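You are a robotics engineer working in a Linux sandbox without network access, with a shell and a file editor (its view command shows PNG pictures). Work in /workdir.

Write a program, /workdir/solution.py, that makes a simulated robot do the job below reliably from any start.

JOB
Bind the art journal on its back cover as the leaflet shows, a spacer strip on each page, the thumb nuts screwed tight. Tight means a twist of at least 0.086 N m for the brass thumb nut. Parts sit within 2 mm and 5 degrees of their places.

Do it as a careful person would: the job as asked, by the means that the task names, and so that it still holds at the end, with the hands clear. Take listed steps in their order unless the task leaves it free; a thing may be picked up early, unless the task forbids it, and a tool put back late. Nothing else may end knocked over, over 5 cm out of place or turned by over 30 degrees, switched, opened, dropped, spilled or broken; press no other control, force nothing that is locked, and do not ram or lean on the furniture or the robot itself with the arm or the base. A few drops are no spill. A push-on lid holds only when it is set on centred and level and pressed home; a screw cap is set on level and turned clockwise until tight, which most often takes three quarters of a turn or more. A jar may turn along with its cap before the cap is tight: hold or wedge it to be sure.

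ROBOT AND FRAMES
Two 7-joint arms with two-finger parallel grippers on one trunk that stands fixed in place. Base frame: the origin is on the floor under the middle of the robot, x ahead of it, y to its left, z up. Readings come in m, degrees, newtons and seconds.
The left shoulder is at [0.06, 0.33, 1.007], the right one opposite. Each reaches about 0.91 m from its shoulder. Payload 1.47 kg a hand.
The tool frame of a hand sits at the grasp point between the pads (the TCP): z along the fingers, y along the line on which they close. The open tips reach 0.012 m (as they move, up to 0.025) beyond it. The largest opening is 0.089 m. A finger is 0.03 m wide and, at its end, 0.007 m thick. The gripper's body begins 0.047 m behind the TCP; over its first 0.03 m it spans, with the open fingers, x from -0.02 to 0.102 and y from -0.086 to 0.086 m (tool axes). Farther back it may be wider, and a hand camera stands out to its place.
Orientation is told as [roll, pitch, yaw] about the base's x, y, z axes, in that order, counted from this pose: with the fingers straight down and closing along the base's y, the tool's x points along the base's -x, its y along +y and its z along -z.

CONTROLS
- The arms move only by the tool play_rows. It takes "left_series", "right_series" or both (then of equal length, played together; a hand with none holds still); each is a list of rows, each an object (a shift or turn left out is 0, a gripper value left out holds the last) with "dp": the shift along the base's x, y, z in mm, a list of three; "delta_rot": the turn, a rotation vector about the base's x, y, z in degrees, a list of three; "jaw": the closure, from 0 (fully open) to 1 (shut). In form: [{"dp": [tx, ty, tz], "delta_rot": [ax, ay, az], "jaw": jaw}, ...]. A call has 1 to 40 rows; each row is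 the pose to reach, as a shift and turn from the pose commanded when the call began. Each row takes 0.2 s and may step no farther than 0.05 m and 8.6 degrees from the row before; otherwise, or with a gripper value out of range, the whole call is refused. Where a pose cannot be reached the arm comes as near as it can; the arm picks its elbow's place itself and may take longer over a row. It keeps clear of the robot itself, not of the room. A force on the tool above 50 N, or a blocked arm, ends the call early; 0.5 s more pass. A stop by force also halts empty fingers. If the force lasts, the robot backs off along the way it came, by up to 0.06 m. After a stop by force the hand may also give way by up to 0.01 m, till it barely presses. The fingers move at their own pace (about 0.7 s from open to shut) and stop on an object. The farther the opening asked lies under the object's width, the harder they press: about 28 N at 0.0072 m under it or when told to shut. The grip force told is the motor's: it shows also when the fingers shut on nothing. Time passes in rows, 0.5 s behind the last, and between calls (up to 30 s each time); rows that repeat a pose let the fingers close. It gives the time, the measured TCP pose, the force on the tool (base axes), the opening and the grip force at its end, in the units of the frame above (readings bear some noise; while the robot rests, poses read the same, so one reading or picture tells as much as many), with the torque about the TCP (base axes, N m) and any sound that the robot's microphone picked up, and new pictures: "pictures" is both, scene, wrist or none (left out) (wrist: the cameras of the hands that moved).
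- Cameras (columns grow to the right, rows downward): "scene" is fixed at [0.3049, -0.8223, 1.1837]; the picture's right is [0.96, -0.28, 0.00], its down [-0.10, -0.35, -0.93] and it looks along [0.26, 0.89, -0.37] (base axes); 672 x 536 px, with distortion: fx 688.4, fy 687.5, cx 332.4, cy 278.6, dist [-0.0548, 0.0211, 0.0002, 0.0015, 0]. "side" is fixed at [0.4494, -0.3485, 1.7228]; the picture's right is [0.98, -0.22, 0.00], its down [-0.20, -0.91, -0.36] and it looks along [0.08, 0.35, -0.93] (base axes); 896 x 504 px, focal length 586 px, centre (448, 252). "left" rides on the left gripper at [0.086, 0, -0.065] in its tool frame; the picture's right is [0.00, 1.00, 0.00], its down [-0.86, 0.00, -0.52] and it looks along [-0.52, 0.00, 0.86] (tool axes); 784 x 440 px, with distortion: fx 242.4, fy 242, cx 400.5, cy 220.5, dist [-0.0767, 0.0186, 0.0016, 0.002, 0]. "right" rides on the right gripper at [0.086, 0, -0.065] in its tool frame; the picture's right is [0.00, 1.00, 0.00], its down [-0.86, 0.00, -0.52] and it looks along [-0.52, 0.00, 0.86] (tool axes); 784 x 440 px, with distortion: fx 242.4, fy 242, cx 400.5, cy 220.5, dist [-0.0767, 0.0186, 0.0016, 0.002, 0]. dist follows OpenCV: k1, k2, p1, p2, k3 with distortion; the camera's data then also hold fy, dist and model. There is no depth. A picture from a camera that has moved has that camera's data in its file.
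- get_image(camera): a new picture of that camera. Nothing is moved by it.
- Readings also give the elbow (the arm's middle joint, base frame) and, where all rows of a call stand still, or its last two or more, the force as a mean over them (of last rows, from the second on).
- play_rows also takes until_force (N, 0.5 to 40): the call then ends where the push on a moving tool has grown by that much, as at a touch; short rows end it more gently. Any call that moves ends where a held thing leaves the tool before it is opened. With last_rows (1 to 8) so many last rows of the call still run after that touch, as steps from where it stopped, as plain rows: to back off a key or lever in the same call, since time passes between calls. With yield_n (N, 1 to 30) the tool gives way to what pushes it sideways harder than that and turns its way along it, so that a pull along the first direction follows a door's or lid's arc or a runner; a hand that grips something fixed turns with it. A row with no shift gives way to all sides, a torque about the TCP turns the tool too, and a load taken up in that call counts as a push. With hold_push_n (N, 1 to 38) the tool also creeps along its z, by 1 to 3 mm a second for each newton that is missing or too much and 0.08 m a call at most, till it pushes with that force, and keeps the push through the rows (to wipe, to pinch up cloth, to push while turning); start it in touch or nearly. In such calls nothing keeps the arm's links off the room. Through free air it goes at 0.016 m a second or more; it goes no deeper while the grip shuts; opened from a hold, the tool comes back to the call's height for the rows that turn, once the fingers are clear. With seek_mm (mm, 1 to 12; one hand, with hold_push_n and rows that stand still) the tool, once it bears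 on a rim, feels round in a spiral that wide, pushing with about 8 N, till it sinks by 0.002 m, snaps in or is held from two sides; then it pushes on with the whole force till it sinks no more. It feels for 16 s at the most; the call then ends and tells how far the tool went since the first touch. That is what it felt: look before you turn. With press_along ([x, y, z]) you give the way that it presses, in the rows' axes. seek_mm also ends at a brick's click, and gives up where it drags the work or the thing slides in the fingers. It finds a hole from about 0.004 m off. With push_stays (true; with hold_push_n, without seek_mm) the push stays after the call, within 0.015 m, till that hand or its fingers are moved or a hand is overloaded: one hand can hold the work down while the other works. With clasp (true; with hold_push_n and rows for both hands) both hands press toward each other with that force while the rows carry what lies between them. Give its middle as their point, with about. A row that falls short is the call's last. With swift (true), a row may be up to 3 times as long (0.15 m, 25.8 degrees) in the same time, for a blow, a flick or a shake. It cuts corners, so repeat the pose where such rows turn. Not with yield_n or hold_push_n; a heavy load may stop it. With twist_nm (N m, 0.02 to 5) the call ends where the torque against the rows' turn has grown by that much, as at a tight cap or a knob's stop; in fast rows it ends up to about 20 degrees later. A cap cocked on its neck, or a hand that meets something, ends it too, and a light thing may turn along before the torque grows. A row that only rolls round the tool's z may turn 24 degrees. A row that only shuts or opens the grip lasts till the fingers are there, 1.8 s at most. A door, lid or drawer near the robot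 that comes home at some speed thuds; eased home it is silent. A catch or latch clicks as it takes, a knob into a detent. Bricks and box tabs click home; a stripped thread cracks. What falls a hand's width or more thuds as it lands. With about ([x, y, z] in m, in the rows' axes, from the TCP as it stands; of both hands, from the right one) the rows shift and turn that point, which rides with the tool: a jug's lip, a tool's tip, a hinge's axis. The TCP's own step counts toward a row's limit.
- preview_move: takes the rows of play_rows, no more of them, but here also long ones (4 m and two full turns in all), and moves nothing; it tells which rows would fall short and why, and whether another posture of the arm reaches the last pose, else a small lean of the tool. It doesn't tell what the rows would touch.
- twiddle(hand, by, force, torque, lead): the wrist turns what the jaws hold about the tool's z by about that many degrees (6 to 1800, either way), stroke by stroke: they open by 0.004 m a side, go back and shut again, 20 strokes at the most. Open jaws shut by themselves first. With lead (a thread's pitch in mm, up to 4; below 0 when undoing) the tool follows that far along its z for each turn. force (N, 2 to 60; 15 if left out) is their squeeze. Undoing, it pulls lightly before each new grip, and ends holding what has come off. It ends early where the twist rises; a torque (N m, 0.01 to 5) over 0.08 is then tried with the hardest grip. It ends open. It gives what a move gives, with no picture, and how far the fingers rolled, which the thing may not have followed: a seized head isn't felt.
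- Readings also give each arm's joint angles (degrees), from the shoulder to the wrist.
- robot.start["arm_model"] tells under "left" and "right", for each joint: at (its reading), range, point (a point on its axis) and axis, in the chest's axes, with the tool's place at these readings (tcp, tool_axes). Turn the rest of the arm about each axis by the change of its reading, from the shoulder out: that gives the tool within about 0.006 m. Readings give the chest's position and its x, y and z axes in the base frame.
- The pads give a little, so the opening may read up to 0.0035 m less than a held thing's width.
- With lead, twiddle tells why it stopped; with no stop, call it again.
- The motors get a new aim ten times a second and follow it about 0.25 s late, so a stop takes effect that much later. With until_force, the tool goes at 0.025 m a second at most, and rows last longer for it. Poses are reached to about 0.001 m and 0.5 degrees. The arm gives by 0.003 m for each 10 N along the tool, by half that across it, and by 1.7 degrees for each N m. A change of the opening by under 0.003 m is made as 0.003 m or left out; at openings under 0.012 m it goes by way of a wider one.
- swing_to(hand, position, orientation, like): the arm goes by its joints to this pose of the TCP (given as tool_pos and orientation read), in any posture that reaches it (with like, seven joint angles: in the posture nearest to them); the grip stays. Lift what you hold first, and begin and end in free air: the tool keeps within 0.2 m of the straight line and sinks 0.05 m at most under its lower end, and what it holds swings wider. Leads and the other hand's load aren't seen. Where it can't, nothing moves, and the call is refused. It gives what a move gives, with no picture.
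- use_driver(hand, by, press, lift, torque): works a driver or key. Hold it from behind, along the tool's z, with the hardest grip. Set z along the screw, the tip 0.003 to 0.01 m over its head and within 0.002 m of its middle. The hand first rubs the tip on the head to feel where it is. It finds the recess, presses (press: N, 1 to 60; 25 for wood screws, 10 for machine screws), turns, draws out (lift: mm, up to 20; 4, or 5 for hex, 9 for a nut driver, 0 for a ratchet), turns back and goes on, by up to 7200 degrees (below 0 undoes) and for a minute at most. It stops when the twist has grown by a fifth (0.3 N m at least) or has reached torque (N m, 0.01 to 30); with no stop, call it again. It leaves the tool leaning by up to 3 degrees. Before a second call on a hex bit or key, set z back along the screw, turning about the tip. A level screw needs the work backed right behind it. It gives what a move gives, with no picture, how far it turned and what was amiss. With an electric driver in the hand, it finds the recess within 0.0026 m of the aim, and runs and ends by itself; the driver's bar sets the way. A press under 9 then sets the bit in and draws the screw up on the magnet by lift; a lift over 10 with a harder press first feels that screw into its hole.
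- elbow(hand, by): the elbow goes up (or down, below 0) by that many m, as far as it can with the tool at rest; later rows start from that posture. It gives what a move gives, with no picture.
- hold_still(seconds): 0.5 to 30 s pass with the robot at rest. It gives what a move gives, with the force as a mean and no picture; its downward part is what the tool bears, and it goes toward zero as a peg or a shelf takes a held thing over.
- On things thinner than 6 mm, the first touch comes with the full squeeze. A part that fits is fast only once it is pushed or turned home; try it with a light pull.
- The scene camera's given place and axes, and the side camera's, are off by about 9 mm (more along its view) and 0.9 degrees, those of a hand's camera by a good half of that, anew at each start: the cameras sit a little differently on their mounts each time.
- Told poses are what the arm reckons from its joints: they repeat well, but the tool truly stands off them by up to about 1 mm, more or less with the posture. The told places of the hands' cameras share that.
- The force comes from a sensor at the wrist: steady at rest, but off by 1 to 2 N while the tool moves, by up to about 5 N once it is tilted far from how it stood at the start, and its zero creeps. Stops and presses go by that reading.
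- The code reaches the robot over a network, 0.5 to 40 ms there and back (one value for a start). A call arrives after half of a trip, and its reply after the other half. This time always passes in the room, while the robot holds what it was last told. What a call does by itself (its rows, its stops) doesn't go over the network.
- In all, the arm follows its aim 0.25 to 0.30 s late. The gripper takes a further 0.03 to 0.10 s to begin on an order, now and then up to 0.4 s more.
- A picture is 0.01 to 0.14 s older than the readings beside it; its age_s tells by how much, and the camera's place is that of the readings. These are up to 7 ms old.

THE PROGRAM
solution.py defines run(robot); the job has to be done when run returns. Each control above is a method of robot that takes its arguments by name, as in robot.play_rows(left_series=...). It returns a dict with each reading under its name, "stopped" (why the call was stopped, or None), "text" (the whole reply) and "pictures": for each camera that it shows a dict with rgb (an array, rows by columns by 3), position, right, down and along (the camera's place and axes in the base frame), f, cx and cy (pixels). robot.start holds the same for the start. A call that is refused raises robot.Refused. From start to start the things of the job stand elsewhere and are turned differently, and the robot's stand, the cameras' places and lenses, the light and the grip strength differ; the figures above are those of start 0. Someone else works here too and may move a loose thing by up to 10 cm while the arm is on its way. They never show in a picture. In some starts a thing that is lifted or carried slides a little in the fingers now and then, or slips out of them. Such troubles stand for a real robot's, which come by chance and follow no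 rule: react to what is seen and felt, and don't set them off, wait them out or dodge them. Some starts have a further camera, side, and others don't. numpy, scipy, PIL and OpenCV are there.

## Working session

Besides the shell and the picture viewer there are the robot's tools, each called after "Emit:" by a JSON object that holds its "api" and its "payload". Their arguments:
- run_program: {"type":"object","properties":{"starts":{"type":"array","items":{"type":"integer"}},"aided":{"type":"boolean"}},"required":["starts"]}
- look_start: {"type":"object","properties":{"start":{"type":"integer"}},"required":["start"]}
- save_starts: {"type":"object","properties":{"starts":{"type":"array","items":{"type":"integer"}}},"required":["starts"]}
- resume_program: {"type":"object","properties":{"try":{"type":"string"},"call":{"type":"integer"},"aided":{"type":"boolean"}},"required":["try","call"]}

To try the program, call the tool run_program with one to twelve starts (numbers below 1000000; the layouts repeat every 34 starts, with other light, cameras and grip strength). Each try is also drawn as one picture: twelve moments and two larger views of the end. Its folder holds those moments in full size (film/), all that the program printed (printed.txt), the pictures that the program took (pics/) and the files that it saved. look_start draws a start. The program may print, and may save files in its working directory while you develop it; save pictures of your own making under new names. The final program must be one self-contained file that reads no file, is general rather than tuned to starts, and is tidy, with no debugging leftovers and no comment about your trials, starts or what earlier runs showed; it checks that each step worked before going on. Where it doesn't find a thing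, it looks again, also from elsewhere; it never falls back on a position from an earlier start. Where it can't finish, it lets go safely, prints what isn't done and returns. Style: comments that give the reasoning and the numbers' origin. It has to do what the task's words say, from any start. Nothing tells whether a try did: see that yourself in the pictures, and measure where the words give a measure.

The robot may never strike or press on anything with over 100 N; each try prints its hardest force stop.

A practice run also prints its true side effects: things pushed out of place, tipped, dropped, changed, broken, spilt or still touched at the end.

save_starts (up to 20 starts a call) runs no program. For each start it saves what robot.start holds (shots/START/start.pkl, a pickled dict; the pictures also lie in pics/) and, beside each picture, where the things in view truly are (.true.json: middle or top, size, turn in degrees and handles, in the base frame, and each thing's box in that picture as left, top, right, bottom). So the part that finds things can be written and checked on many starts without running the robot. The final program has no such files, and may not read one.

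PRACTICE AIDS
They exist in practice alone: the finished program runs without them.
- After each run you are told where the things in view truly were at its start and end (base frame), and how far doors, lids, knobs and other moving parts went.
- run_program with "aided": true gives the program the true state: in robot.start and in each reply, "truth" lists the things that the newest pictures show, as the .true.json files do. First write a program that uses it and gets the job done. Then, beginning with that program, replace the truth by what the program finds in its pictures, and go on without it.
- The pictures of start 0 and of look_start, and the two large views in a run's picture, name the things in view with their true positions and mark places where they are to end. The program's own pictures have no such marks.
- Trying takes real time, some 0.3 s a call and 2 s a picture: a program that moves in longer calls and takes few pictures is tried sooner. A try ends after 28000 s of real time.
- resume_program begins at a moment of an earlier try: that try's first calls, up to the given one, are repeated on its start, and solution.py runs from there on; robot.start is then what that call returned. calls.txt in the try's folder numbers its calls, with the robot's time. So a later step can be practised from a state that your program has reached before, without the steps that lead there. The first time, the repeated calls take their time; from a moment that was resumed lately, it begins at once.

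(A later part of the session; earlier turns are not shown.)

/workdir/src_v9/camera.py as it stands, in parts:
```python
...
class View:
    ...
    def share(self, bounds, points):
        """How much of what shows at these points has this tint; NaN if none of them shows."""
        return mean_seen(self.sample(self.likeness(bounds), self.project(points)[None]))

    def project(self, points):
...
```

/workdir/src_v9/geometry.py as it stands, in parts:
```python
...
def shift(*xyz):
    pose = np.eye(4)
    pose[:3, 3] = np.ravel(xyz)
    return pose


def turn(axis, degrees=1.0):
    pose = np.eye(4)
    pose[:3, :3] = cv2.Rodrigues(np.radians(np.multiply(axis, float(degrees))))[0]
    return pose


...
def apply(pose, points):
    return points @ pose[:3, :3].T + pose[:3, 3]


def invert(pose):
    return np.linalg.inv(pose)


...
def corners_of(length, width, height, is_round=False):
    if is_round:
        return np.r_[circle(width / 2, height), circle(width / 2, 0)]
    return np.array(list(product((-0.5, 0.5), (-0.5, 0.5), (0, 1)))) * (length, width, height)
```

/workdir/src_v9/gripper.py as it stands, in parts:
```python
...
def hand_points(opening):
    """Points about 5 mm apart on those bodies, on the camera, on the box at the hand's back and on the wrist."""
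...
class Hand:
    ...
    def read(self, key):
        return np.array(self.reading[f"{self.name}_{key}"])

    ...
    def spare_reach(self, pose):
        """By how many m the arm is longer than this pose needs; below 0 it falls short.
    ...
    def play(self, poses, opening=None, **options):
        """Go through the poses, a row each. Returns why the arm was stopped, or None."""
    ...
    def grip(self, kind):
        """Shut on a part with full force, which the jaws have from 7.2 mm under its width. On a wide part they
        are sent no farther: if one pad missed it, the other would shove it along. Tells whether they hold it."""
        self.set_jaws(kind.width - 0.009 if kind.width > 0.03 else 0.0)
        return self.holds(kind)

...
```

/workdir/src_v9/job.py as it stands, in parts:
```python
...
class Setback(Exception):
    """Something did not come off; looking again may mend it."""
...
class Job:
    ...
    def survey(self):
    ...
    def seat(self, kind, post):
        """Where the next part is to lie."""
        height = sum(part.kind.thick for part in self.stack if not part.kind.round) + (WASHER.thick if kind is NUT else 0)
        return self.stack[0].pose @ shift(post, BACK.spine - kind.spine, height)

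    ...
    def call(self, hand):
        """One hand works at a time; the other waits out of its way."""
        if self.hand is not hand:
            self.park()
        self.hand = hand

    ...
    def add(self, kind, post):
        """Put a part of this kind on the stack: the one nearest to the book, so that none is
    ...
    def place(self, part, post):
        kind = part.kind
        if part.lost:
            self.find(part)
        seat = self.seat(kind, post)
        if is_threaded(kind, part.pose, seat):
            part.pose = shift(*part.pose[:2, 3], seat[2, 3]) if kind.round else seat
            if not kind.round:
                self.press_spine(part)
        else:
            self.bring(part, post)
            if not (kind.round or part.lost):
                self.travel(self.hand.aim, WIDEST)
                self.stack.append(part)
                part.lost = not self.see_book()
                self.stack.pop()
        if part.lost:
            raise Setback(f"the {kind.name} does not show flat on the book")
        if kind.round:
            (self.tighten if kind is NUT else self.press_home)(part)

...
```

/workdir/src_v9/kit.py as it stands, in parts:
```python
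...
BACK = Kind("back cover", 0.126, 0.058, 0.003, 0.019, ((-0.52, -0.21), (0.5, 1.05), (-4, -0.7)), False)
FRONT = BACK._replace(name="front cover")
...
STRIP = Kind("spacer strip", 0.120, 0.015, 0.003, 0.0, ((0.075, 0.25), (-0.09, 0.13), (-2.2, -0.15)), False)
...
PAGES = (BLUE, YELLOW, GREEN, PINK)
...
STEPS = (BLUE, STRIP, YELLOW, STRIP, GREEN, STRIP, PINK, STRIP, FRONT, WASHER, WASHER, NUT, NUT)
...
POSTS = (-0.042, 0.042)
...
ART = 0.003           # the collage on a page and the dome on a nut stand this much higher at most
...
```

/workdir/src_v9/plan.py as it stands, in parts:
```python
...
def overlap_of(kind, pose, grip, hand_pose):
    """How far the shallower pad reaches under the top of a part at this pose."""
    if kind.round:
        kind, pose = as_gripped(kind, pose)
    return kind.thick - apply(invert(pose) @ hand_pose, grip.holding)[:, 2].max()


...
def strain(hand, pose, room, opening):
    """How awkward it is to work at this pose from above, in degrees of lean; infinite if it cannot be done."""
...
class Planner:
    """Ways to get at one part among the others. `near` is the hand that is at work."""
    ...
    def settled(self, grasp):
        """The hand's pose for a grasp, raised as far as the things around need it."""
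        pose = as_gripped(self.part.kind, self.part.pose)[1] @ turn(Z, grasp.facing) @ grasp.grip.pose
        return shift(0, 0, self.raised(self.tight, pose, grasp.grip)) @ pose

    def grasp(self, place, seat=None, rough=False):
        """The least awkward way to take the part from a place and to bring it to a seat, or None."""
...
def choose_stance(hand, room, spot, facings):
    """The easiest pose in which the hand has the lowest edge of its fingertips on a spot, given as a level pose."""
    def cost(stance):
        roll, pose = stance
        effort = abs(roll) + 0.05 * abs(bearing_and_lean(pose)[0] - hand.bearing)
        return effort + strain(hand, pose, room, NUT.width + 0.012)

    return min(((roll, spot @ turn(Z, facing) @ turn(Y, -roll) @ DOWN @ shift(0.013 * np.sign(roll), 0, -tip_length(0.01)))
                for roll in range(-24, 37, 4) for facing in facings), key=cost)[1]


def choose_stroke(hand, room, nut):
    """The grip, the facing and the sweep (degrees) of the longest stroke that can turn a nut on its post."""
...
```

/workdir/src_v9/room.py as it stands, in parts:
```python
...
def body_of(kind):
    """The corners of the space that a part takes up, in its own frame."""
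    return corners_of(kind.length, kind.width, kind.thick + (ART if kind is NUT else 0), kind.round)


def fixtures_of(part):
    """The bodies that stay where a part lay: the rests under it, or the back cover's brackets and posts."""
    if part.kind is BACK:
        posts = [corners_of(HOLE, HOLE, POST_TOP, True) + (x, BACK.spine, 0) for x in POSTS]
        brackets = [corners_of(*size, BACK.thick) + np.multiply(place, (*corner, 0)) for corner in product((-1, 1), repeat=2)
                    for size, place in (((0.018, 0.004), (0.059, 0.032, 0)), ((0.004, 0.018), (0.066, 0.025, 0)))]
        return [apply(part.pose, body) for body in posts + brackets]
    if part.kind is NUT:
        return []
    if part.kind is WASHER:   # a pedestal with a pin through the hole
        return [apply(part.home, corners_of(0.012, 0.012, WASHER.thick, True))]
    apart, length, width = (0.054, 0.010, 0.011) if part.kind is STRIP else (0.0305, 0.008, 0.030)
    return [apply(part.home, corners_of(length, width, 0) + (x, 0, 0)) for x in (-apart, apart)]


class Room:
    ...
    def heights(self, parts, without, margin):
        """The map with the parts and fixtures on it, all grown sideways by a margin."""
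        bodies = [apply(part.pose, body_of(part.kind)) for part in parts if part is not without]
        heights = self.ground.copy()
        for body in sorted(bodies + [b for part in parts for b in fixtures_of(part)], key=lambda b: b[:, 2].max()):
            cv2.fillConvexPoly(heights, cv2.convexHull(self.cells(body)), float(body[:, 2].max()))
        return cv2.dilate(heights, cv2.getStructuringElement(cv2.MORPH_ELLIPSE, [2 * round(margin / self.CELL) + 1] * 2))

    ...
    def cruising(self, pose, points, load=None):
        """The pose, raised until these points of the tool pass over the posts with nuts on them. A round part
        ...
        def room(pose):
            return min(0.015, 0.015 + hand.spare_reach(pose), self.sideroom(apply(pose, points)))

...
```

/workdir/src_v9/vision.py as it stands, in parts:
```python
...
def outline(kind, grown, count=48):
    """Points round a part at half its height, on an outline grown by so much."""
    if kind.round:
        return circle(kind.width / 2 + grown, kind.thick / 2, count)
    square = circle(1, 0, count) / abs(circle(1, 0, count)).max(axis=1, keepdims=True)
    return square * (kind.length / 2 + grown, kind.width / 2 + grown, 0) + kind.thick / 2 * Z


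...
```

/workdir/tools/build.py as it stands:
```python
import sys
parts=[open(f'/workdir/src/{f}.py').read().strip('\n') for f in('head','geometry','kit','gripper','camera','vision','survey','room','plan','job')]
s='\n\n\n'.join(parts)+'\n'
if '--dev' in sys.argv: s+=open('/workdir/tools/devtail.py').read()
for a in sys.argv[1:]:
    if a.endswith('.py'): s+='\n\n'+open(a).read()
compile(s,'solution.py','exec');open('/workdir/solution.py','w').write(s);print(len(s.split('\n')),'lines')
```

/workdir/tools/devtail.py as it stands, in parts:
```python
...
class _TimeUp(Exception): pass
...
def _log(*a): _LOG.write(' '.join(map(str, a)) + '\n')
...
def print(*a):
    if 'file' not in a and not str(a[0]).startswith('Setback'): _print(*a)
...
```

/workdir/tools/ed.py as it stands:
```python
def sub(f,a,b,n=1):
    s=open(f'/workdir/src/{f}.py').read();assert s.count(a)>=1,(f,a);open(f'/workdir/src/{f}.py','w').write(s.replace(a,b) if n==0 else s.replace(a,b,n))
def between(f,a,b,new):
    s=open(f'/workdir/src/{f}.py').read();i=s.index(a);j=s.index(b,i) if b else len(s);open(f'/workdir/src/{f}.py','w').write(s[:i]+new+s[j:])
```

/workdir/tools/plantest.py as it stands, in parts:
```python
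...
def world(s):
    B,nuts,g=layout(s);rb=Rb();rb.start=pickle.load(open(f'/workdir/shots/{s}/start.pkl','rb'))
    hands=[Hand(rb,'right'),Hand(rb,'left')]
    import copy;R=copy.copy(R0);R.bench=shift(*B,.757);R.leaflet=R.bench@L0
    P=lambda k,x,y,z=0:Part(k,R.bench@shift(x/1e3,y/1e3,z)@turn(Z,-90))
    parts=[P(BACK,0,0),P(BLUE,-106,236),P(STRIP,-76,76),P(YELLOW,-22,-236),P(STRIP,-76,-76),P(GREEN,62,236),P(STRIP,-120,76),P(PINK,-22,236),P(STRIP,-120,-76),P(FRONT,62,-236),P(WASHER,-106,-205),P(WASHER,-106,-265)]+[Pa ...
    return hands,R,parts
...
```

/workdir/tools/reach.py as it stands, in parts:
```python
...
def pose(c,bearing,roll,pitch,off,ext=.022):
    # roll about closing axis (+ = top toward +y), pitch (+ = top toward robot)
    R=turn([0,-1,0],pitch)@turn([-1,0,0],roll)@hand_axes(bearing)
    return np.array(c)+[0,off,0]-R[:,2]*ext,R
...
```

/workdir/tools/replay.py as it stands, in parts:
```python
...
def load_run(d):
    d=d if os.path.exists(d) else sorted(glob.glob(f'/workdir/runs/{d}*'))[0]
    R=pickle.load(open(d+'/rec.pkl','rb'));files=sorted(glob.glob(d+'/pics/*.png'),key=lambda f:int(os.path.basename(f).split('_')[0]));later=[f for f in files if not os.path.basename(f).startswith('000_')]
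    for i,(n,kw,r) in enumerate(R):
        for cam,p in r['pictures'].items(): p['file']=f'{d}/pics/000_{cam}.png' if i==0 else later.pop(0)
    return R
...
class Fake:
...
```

View /workdir/view/m.png

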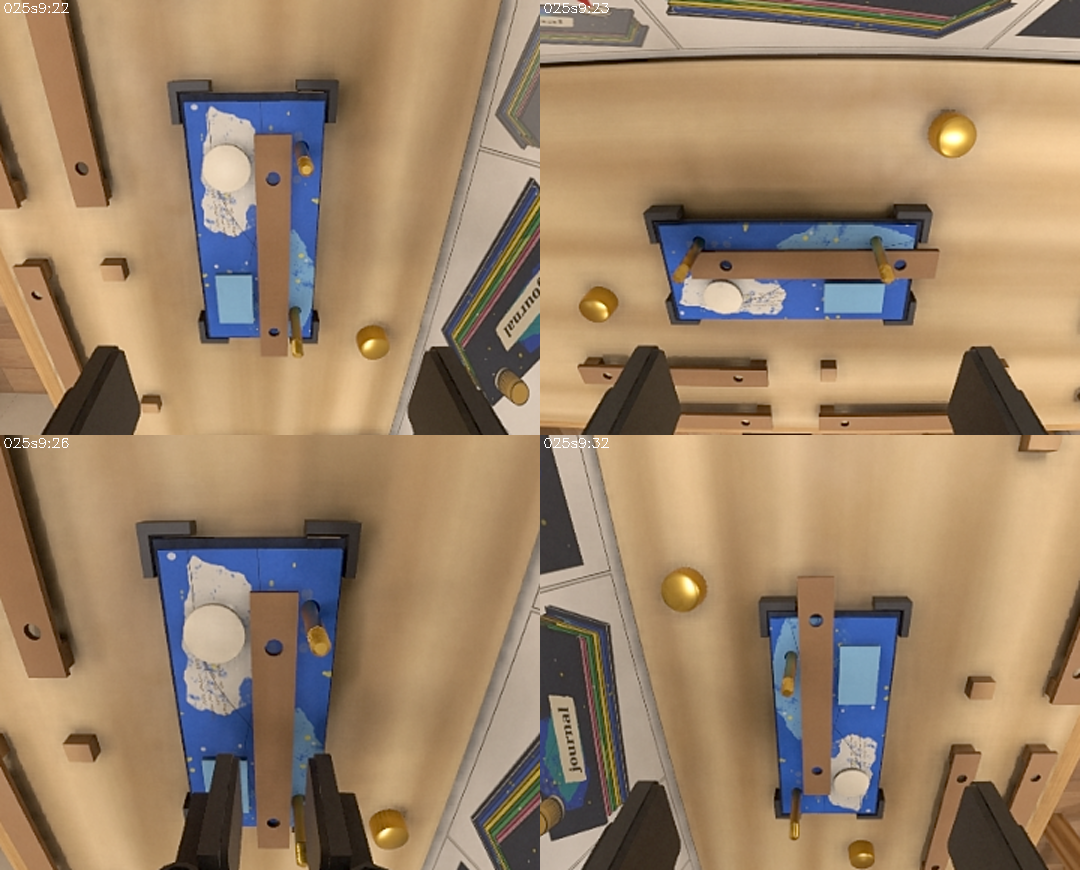

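```bash
cd /workdir && sed -n 1,200p src/camera.py | grep -n -E '^(def|class|    def)' ; grep -n 'def plan_view' -A28 src/vision.py src/camera.py | cut -c1-190; cat tools/replay.py; cat tools/plantest.py
```

```text
7:def mean_seen(values):
12:class View:
15:    def __init__(self, picture, bodies=(), mount=np.zeros(6), board=None):
25:    def remount(self, mount):
31:    def hide(self, bodies):
39:    def sample(self, image, pixels):
47:    def colour(self):
50:    def raw_tint(self):
54:    def find_board_tint(self):
64:    def tint(self):
69:    def likeness(self, bounds):
82:    def share(self, bounds, points):
86:    def project(self, points):
96:    def rays(self, pixels):
103:def calibrate(views):
121:    def meet(mount):
src/vision.py:7:def plan_view(views, tints, plane, half, cell):
src/vision.py-8-    """Lay the views over one another on a plane. For each tint: +1 where it shows, -1 where not, 0 unseen."""
src/vision.py-9-    xs, ys = (np.arange(-int(h / cell), int(h / cell) + 1) * cell for h in half)
src/vision.py-10-    points = apply(plane, np.dstack([*np.meshgrid(xs, ys), np.zeros((len(ys), len(xs)))]))
src/vision.py-11-    total, weights = np.zeros((len(tints), len(ys), len(xs)), np.float32), 1e-9
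src/vision.py-12-    for view in views:
src/vision.py-13-        pixels, sight = view.project(points), view.origin - points
src/vision.py-14-        shown = np.array([view.sample(view.likeness(tint), pixels) for tint in tints])
src/vision.py-15-        # A view counts by the pixels that it spends on a cell.
src/vision.py-16-        weight = ~np.isnan(shown[0]) * view.focal[0] ** 2 * abs(sight @ plane[:3, 2]) / np.linalg.norm(sight, axis=2) ** 3
src/vision.py-17-        total += (2 * np.nan_to_num(shown) - 1) * weight
src/vision.py-18-        weights = weights + weight
src/vision.py-19-    return (total / weights).astype(np.float32), points
src/vision.py-20-
src/vision.py-21-
src/vision.py-22-def stencil(kind, degrees, cell):
src/vision.py-23-    """Weights that sum to +1/2 over a part's outline and to -1/2 over a band around it."""
src/vision.py-24-    band = max(0.004, 2 * cell)
src/vision.py-25-    gap = kind.thick / 4   # seen at a slant, a thick part covers more than its footprint
src/vision.py-26-    steps = int((np.hypot(kind.length, kind.width) / 2 + 2 * band) / cell)
src/vision.py-27-    x, y = np.meshgrid(*[np.arange(-steps, steps + 1) * cell] * 2)
src/vision.py-28-    if kind.round:
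src/vision.py-29-        outside = np.hypot(x, y) - kind.width / 2
src/vision.py-30-    else:
src/vision.py-31-        c, s = np.cos(np.radians(degrees)), np.sin(np.radians(degrees))
src/vision.py-32-        outside = np.maximum(abs(c * x + s * y) - kind.length / 2, abs(c * y - s * x) - kind.width / 2)
src/vision.py-33-    inner, near, far = (ramp(outside, limit + cell / 2, limit - cell / 2) for limit in (0, gap, gap + band))
src/vision.py-34-    around = far - near
src/vision.py-35-    return (inner / inner.sum() - around / around.sum()).astype(np.float32) / 2
"""usage: replay.py RUNDIR [own]  : run src (or the run's own solution) against the recorded replies"""
import pickle,glob,sys,os,cv2
def load_run(d):
    d=d if os.path.exists(d) else sorted(glob.glob(f'/workdir/runs/{d}*'))[0]
    R=pickle.load(open(d+'/rec.pkl','rb'));files=sorted(glob.glob(d+'/pics/*.png'),key=lambda f:int(os.path.basename(f).split('_')[0]));later=[f for f in files if not os.path.basename(f).startswith('000_')]
    for i,(n,kw,r) in enumerate(R):
        for cam,p in r['pictures'].items(): p['file']=f'{d}/pics/000_{cam}.png' if i==0 else later.pop(0)
    return R
def pixels(r):
    for p in r['pictures'].values(): p['rgb']=cv2.imread(p['file'])[:,:,::-1].copy()
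    return r
class Done(BaseException): pass
class Fake:
    class Refused(Exception): pass
    def __init__(s,R): s.R=R;s.i=0;s.start=pixels(R[0][2])
    def __getattr__(s,name):
        def call(**kw):
            s.i+=1
            if s.i>=len(s.R) or s.R[s.i][0]!=name: raise Done(f'diverged at {s.i}: {name}')
            return pixels(s.R[s.i][2])
        return call
if __name__=='__main__':
    R=load_run(sys.argv[1]);_REPLAY=True
    exec(open('/workdir/tools/lib.py').read());exec(open('/workdir/tools/devtail.py').read())
    try: run(Fake(R))
    except Done as e: print(e)
exec(open('/workdir/tools/lib.py').read())
sys.path.insert(0,'/workdir/tools');from lay import layout
class Rb: pass
info,V=views(0);M=mounts();b0=shift(info['B']-[0,0,.003]);spots=np.vstack([M[0,n][1] for n in('left','right')])
R0=Room(V,b0,find_leaflet(spots,b0));L0=invert(b0)@R0.leaflet
def world(s):
    B,nuts,g=layout(s);rb=Rb();rb.start=pickle.load(open(f'/workdir/shots/{s}/start.pkl','rb'))
    hands=[Hand(rb,'right'),Hand(rb,'left')]
    import copy;R=copy.copy(R0);R.bench=shift(*B,.757);R.leaflet=R.bench@L0
    P=lambda k,x,y,z=0:Part(k,R.bench@shift(x/1e3,y/1e3,z)@turn(Z,-90))
    parts=[P(BACK,0,0),P(BLUE,-106,236),P(STRIP,-76,76),P(YELLOW,-22,-236),P(STRIP,-76,-76),P(GREEN,62,236),P(STRIP,-120,76),P(PINK,-22,236),P(STRIP,-120,-76),P(FRONT,62,-236),P(WASHER,-106,-205),P(WASHER,-106,-265)]+[Part(NUT,tpose(n)) for n in nuts]
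    return hands,R,parts
if __name__=='__main__':
  for s in map(int,sys.argv[1:]):
    hands,R,parts=world(s);near=hands[1];z=.003;out=[];t0=time.time()
    for i,p in enumerate(parts[1:]):
        x=0 if not p.kind.round else POSTS[i%2]
        seat=parts[0].pose@shift(x,BACK.spine-p.kind.spine,z)
        PL=Planner(hands,near,R,parts,p);g=PL.grasp(p.pose,seat)
        if g is None: out.append(p.kind.name[:3]+':NONE')
        else:
            near=g.hand;pose=PL.settled(g);raised=PL.raised(PL.tight,level(p.pose)@turn(Z,g.facing)@g.grip.pose,g.grip);ov=overlap_of(p.kind,p.pose,g.grip,pose)
            roll=np.degrees(np.arcsin(g.grip.pose[2,0]))
            out.append('%s:%s r%d'%(p.kind.name[:3],g.hand.name[0],round(roll))+(' o%d'%round(g.grip.offset*1e3) if abs(g.grip.offset)>1e-4 else '')+(' b%d>%d h%d'%(bearing_and_lean(pose)[0],bearing_and_lean(g.seat@turn(Z,g.facing)@g.grip.pose)[0],g.grip.handicap) if p.kind is NUT else '')+(' UP%.1f'%(raised*1e3) if raised>0 else '')+(' OV%.1f'%(ov*1e3) if ov<.0056 else ''))
        p.pose=seat
        if not p.kind.round or i==10: z+=p.kind.thick
    print(s,'|'.join(out),round(time.time()-t0))
```

```bash
cd /workdir && cat > /tmp/art.py <<'E'
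exec(open('/workdir/tools/lib.py').read())
sys.path.insert(0,'/workdir/tools')
from replay import *
_REPLAY=True
rows=[]
for d in sys.argv[1:]:
    R=load_run(d); job=Job(Fake(R)); got={}
    old=Job.take_stock
    def ts(self,views,spots,bench): got['v']=views; return old(self,views,spots,bench)
    Job.take_stock=ts
    try: job.survey()
    except Done as e: print(e); continue
    Job.take_stock=old
    ims=[]
    for p in job.loose:
        if p.kind in PAGES:
            xs=np.arange(-.065,.0651,.0004); ys=np.arange(.032,-.0321,-.0004)
            pts=apply(p.pose,np.dstack([*np.meshgrid(xs,ys),np.full((len(ys),len(xs)),.0053)]))
            v=min([v for v in got['v'] if v.share(p.kind.tint,apply(p.pose,outline(p.kind,-.003)))>.4],key=lambda v:np.linalg.norm(v.origin-p.pose[:3,3]))
            px=v.project(pts).astype(np.float32)
            im=cv2.remap(np.ascontiguousarray(v.rgb),px[...,0],px[...,1],cv2.INTER_CUBIC)[...,::-1].copy()
            for x in range(-60,61,10): cv2.line(im,(int((x+65)/.4),0),(int((x+65)/.4),6 if x else 14),(0,0,0))
            for y in range(-30,31,10): cv2.line(im,(0,int((32-y)/.4)),(6 if y else 14,int((32-y)/.4)),(0,0,0))
            ims.append(im)
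    rows.append(np.hstack(ims))
cv2.imwrite('/workdir/view/art.png',np.vstack(rows))
E
sed -n 12,46p src/camera.py; python3 /tmp/art.py 025_start9 025_start45 025_start15 025_start20 2>&1 | tail
```

```text
class View:
    """One picture, the place of the camera that took it, and the convex bodies of the hand that hide part of it."""

    def __init__(self, picture, bodies=(), mount=np.zeros(6), board=None):
        self.rgb = picture["rgb"]
        self.focal = np.array([picture["f"], picture.get("fy") or picture["f"]])
        self.centre = np.array([picture["cx"], picture["cy"]])
        self.dist = np.array(picture.get("dist") if picture.get("dist") is not None else np.zeros(5), float)
        self.origin = np.array(picture["position"], float)
        self.axes = Rot.from_matrix(np.transpose([picture[k] for k in ("right", "down", "along")])).as_matrix()
        self.bodies, self.board, self.alike = bodies, board, {}
        self.remount(mount)

    def remount(self, mount):
        """Correct the camera's pose by a shift and a rotation vector in its own axes."""
        self.origin = self.origin + self.axes @ mount[:3]
        self.axes = self.axes @ Rot.from_rotvec(mount[3:]).as_matrix()
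        self.hide([])

    def hide(self, bodies):
        """Take no notice of what shows where these convex bodies are."""
        self.bodies = [*self.bodies, *bodies]
        hidden = np.zeros(self.rgb.shape[:2], np.uint8)
        for corners in self.bodies:
            cv2.fillConvexPoly(hidden, cv2.convexHull(self.project(corners).round().astype(np.int32)), 1)
        self.hidden = cv2.dilate(hidden, np.ones((3, 3), np.uint8))

    def sample(self, image, pixels):
        """Values of an image of this view at pixels; NaN outside it and behind the hand."""
        u, v = pixels.astype(np.float32).transpose(2, 0, 1)
        values = cv2.remap(image, u, v, cv2.INTER_LINEAR)
        values[cv2.remap(self.hidden, u, v, cv2.INTER_NEAREST, borderValue=1) > 0] = np.nan
        return values

    @cached_property
```

View /workdir/view/art.png

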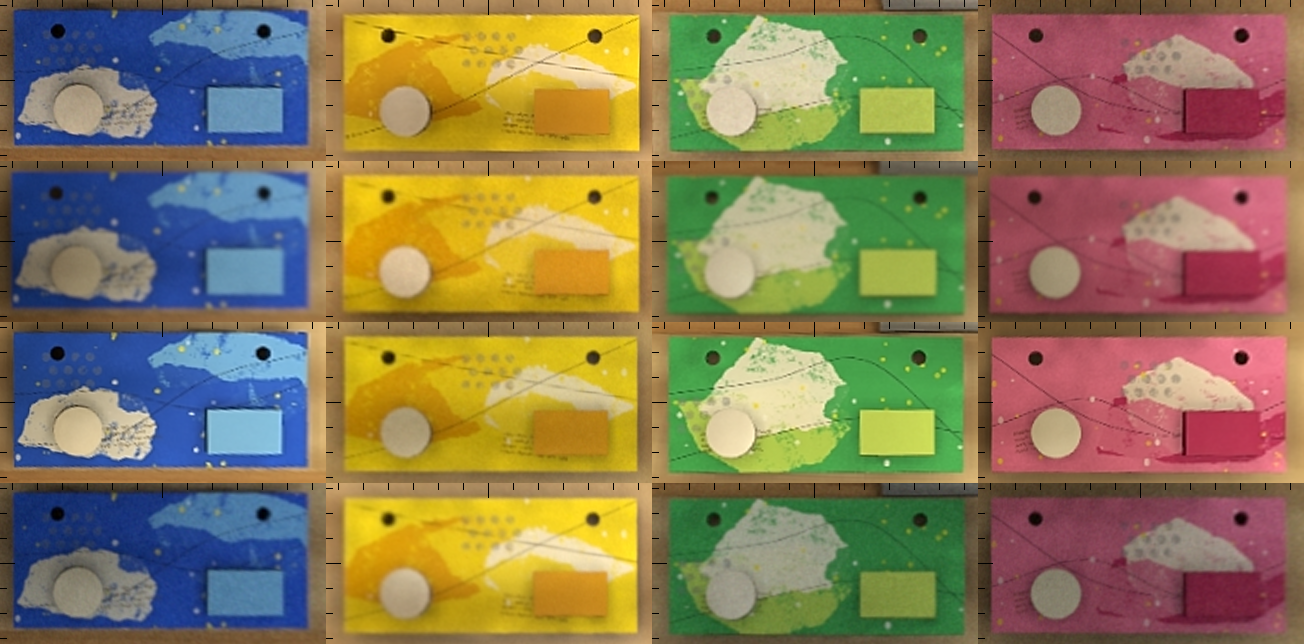

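```bash
cd /workdir && python3 - <<'E'
exec(open('/workdir/tools/ed.py').read())
sub('room','''def fixtures_of(part):''','''def bodies_of(part):
    """The convex bodies of a part where it lies. A page bears a button and a tab, with room for a finger between them."""
    collage = [corners_of(*size, part.kind.thick + ART, size[0] == size[1]) + (x, -0.012, 0)
               for x, size in ((-0.0336, (0.020, 0.020)), (0.0336, (0.030, 0.018))) if part.kind in PAGES]
    return [apply(part.pose, body) for body in [body_of(part.kind)] + collage]


def fixtures_of(part):''')
sub('room','''        bodies = [apply(part.pose, body_of(part.kind)) for part in parts if part is not without]
''','''        bodies = [body for part in parts if part is not without for body in bodies_of(part)]
''')
sub('plan','''                for roll in range(-24, 37, 4) for facing in facings), key=cost)[1]''','''                for roll in range(-24, 45, 4) for facing in facings), key=cost)[1]''')
E
cat > /tmp/st.py <<'E'
import sys;A=sys.argv[1:];sys.argv=['x'];__name__='m'
exec(open('/workdir/tools/plantest.py').read())
seen=set()
for s in range(34):
    hands,R,parts=world(s);B=tuple((R.bench[:2,3]*1e3).round())
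    if B in seen: continue
    seen.add(B);out=[]
    for h in hands:
        o=[]
        for z in (.005,.025):
            g=choose_stance(h,R,parts[0].pose@shift(0,BACK.spine,z),(0,180)); o.append('%d%s'%(round(np.degrees(np.arcsin(g[2,0]))),'' if np.isfinite(strain(h,g,R,.03)) else 'X'))
        for x in POSTS:
            g=choose_stance(h,R,parts[0].pose@shift(x,BACK.spine,.022),range(-180,180,15)); o.append('w%d%s'%(round(np.degrees(np.arcsin(g[2,0]))),'' if np.isfinite(strain(h,g,R,.03)) else 'X'))
        o.append('|'.join('%d'%choose_stroke(h,R,parts[0].pose@shift(x,BACK.spine,.03))[2] for x in POSTS))
        out.append(h.name[0]+' '+' '.join(o))
    print(s,B,'   '.join(out))
# strip on the page
hands,R,parts=world(9)
parts[1].pose=parts[0].pose@shift(0,.0005,.003);p=parts[2]
for dx,dy,z in((8,-13,5.3),(8,-7,5.3),(8,0,5.3),(8,25,5.3),(5,-30,5.3),(-10,-13,8.3),(-14,20,8.3)):
    p.pose=R.bench@shift(dx/1e3,dy/1e3,z/1e3)@turn(Z,-90)
    PL=Planner(hands,hands[0],R,parts,p);g=PL.grasp(p.pose,rough=True);q=PL.settled(g)
    print(dx,dy,'roll',g.grip.roll,'off',g.grip.offset,'facing',g.facing,'cost',round(g.cost),'at',(apply(invert(R.bench),apply(q,g.grip.holding)).mean(0)*1e3).round(1),'ov %.1f'%(1e3*overlap_of(p.kind,p.pose,g.grip,q)))
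E
python3 /tmp/st.py
```

```text
0 (np.float64(648.0), np.float64(-25.0)) r 0 0 w0 w0 200|200   l 0 0 w0 w-8 200|140
1 (np.float64(648.0), np.float64(25.0)) r 0 0 w-8 w0 130|200   l 0 0 w0 w0 200|200
5 (np.float64(698.0), np.float64(-125.0)) r 0 0 w0 w0 200|200   l 40 40 w20 w28 100|0
6 (np.float64(648.0), np.float64(-75.0)) r 0 0 w0 w0 200|200   l -12 -12 w0 w12 200|110
7 (np.float64(648.0), np.float64(-125.0)) r 0 0 w0 w0 200|200   l -20 -20 w-12 w20 130|80
8 (np.float64(698.0), np.float64(25.0)) r -20 -20 w16 w8 100|130   l -8 -8 w0 w12 200|110
9 (np.float64(698.0), np.float64(-75.0)) r 0 0 w-8 w0 140|200   l 28 28 w12 w24 110|0
10 (np.float64(698.0), np.float64(-25.0)) r 8 8 w-12 w0 110|200   l 20 20 w-12 w16 150|100
11 (np.float64(748.0), np.float64(25.0)) r -24X -24X w28 w16 0|90   l 40 40 w12 w20 120|80
14 (np.float64(648.0), np.float64(75.0)) r 12 12 w16 w0 110|190   l 0 0 w0 w0 200|200
23 (np.float64(748.0), np.float64(-125.0)) r 20 20 w-16 w-8 120|140   l -24X -24X w28 w44 0|0
24 (np.float64(698.0), np.float64(75.0)) r 28 28 w24 w-16 0|110   l 0 0 w0 w-8 200|150
8 -13 roll -4 off 0.02 facing -180 cost 79 at [ 8.  17.8  6.5] ov 1.8
8 -7 roll 0 off 0.01 facing -180 cost 57 at [8.  3.  6.3] ov 2.0
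8 0 roll 0 off -0.0 facing -180 cost 52 at [8.  0.  6.3] ov 2.0
8 25 roll 0 off -0.02 facing -180 cost 62 at [8.  5.  6.3] ov 2.0
5 -30 roll 16 off -0.045 facing -180 cost 48 at [  5.  -81.9   0.7] ov 7.6
-10 -13 roll 0 off 0.02 facing -180 cost 38 at [-10.    7.    6.3] ov 5.0
-14 20 roll 0 off -0.02 facing -180 cost 38 at [-14.    0.    6.3] ov 5.0
```

```bash
cd /workdir && python3 - <<'E'
exec(open('/workdir/tools/ed.py').read())
sub('job','''            part.pose = shift(*part.pose[:2, 3], seat[2, 3]) if kind.round else seat
''','''            part.pose = shift(*part.pose[:2, 3], seat[2, 3]) if kind.round else seat
            # The hand that has found it there may not get down to it.
            self.call(min(self.hands, key=lambda hand: np.linalg.norm(hand.shoulder - part.pose[:3, 3])))
''')
E
cat > tools/x9.py <<'E'
# every strip is dropped once over the book (aided runs only); ends after the fourth strip
_CAP = 1000
STEPS_ALL = STEPS
_rs = np.random.default_rng(int(_tm.time() * 1e6) % 1000003)
_carry = Job.carry
def _xcarry(job, part, goal):
    h = job.hand; first = not getattr(part, 'dropped', 0)
    if first and part.kind is STRIP and _sys._getframe(1).f_code.co_name != 'lay_down':
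        n = sum(p.kind is STRIP for p in job.stack)
        at = np.array([19, 0]) + _rs.normal(0, .5, 2) if n == 0 and job.room.bench[0, 3] > .72 else np.array([_rs.uniform(-18, 11), _rs.uniform(-25, 25)])
        held = goal @ job.hold
        g = shift(apply(job.room.bench, np.r_[at / 1000, 0]) * (1, 1, 0) - held[:3, 3] * (1, 1, 0)) @ held @ invert(job.hold)
        if h.spare_reach(job.room.cruising(g, hand_points(h.opening))) > .002:
            part.dropped = 1
            _carry(job, part, g); _log('DROP', part.kind.name, '%.0f %.0f' % tuple(at)); o = h.opening
            h.play([h.aim] * 2, part.kind.width + 0.008); h.play([h.aim] * 2, o)
            raise Setback('dropped')
    _carry(job, part, goal)
Job.carry = _xcarry
_add = Job.add
def _xadd(job, kind, post):
    if kind is FRONT: raise _TimeUp()
    _add(job, kind, post)
Job.add = _xadd
E
python3 tools/build.py && python3 tools/mock.py 2>&1 | tail -5; python3 tools/build.py --dev tools/x9.py; cp -r src src_v10
```

```text
1773 lines
The journal is bound.
  #645 t944 r n2  (666.3 17.6 838.2) F(0.0 0.0 0.0) Tz0.00 w28.0  ['']
  #646 t948 r n14  (510.0 -489.9 1007.2) F(0.0 0.0 0.0) Tz0.00 w89.0  ['']
  #647 t948 r n1  (510.0 -489.9 1007.2) F(0.0 0.0 0.0) Tz0.00 w89.0  ['']
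END cpu 57 wall 56
1870 lines
```

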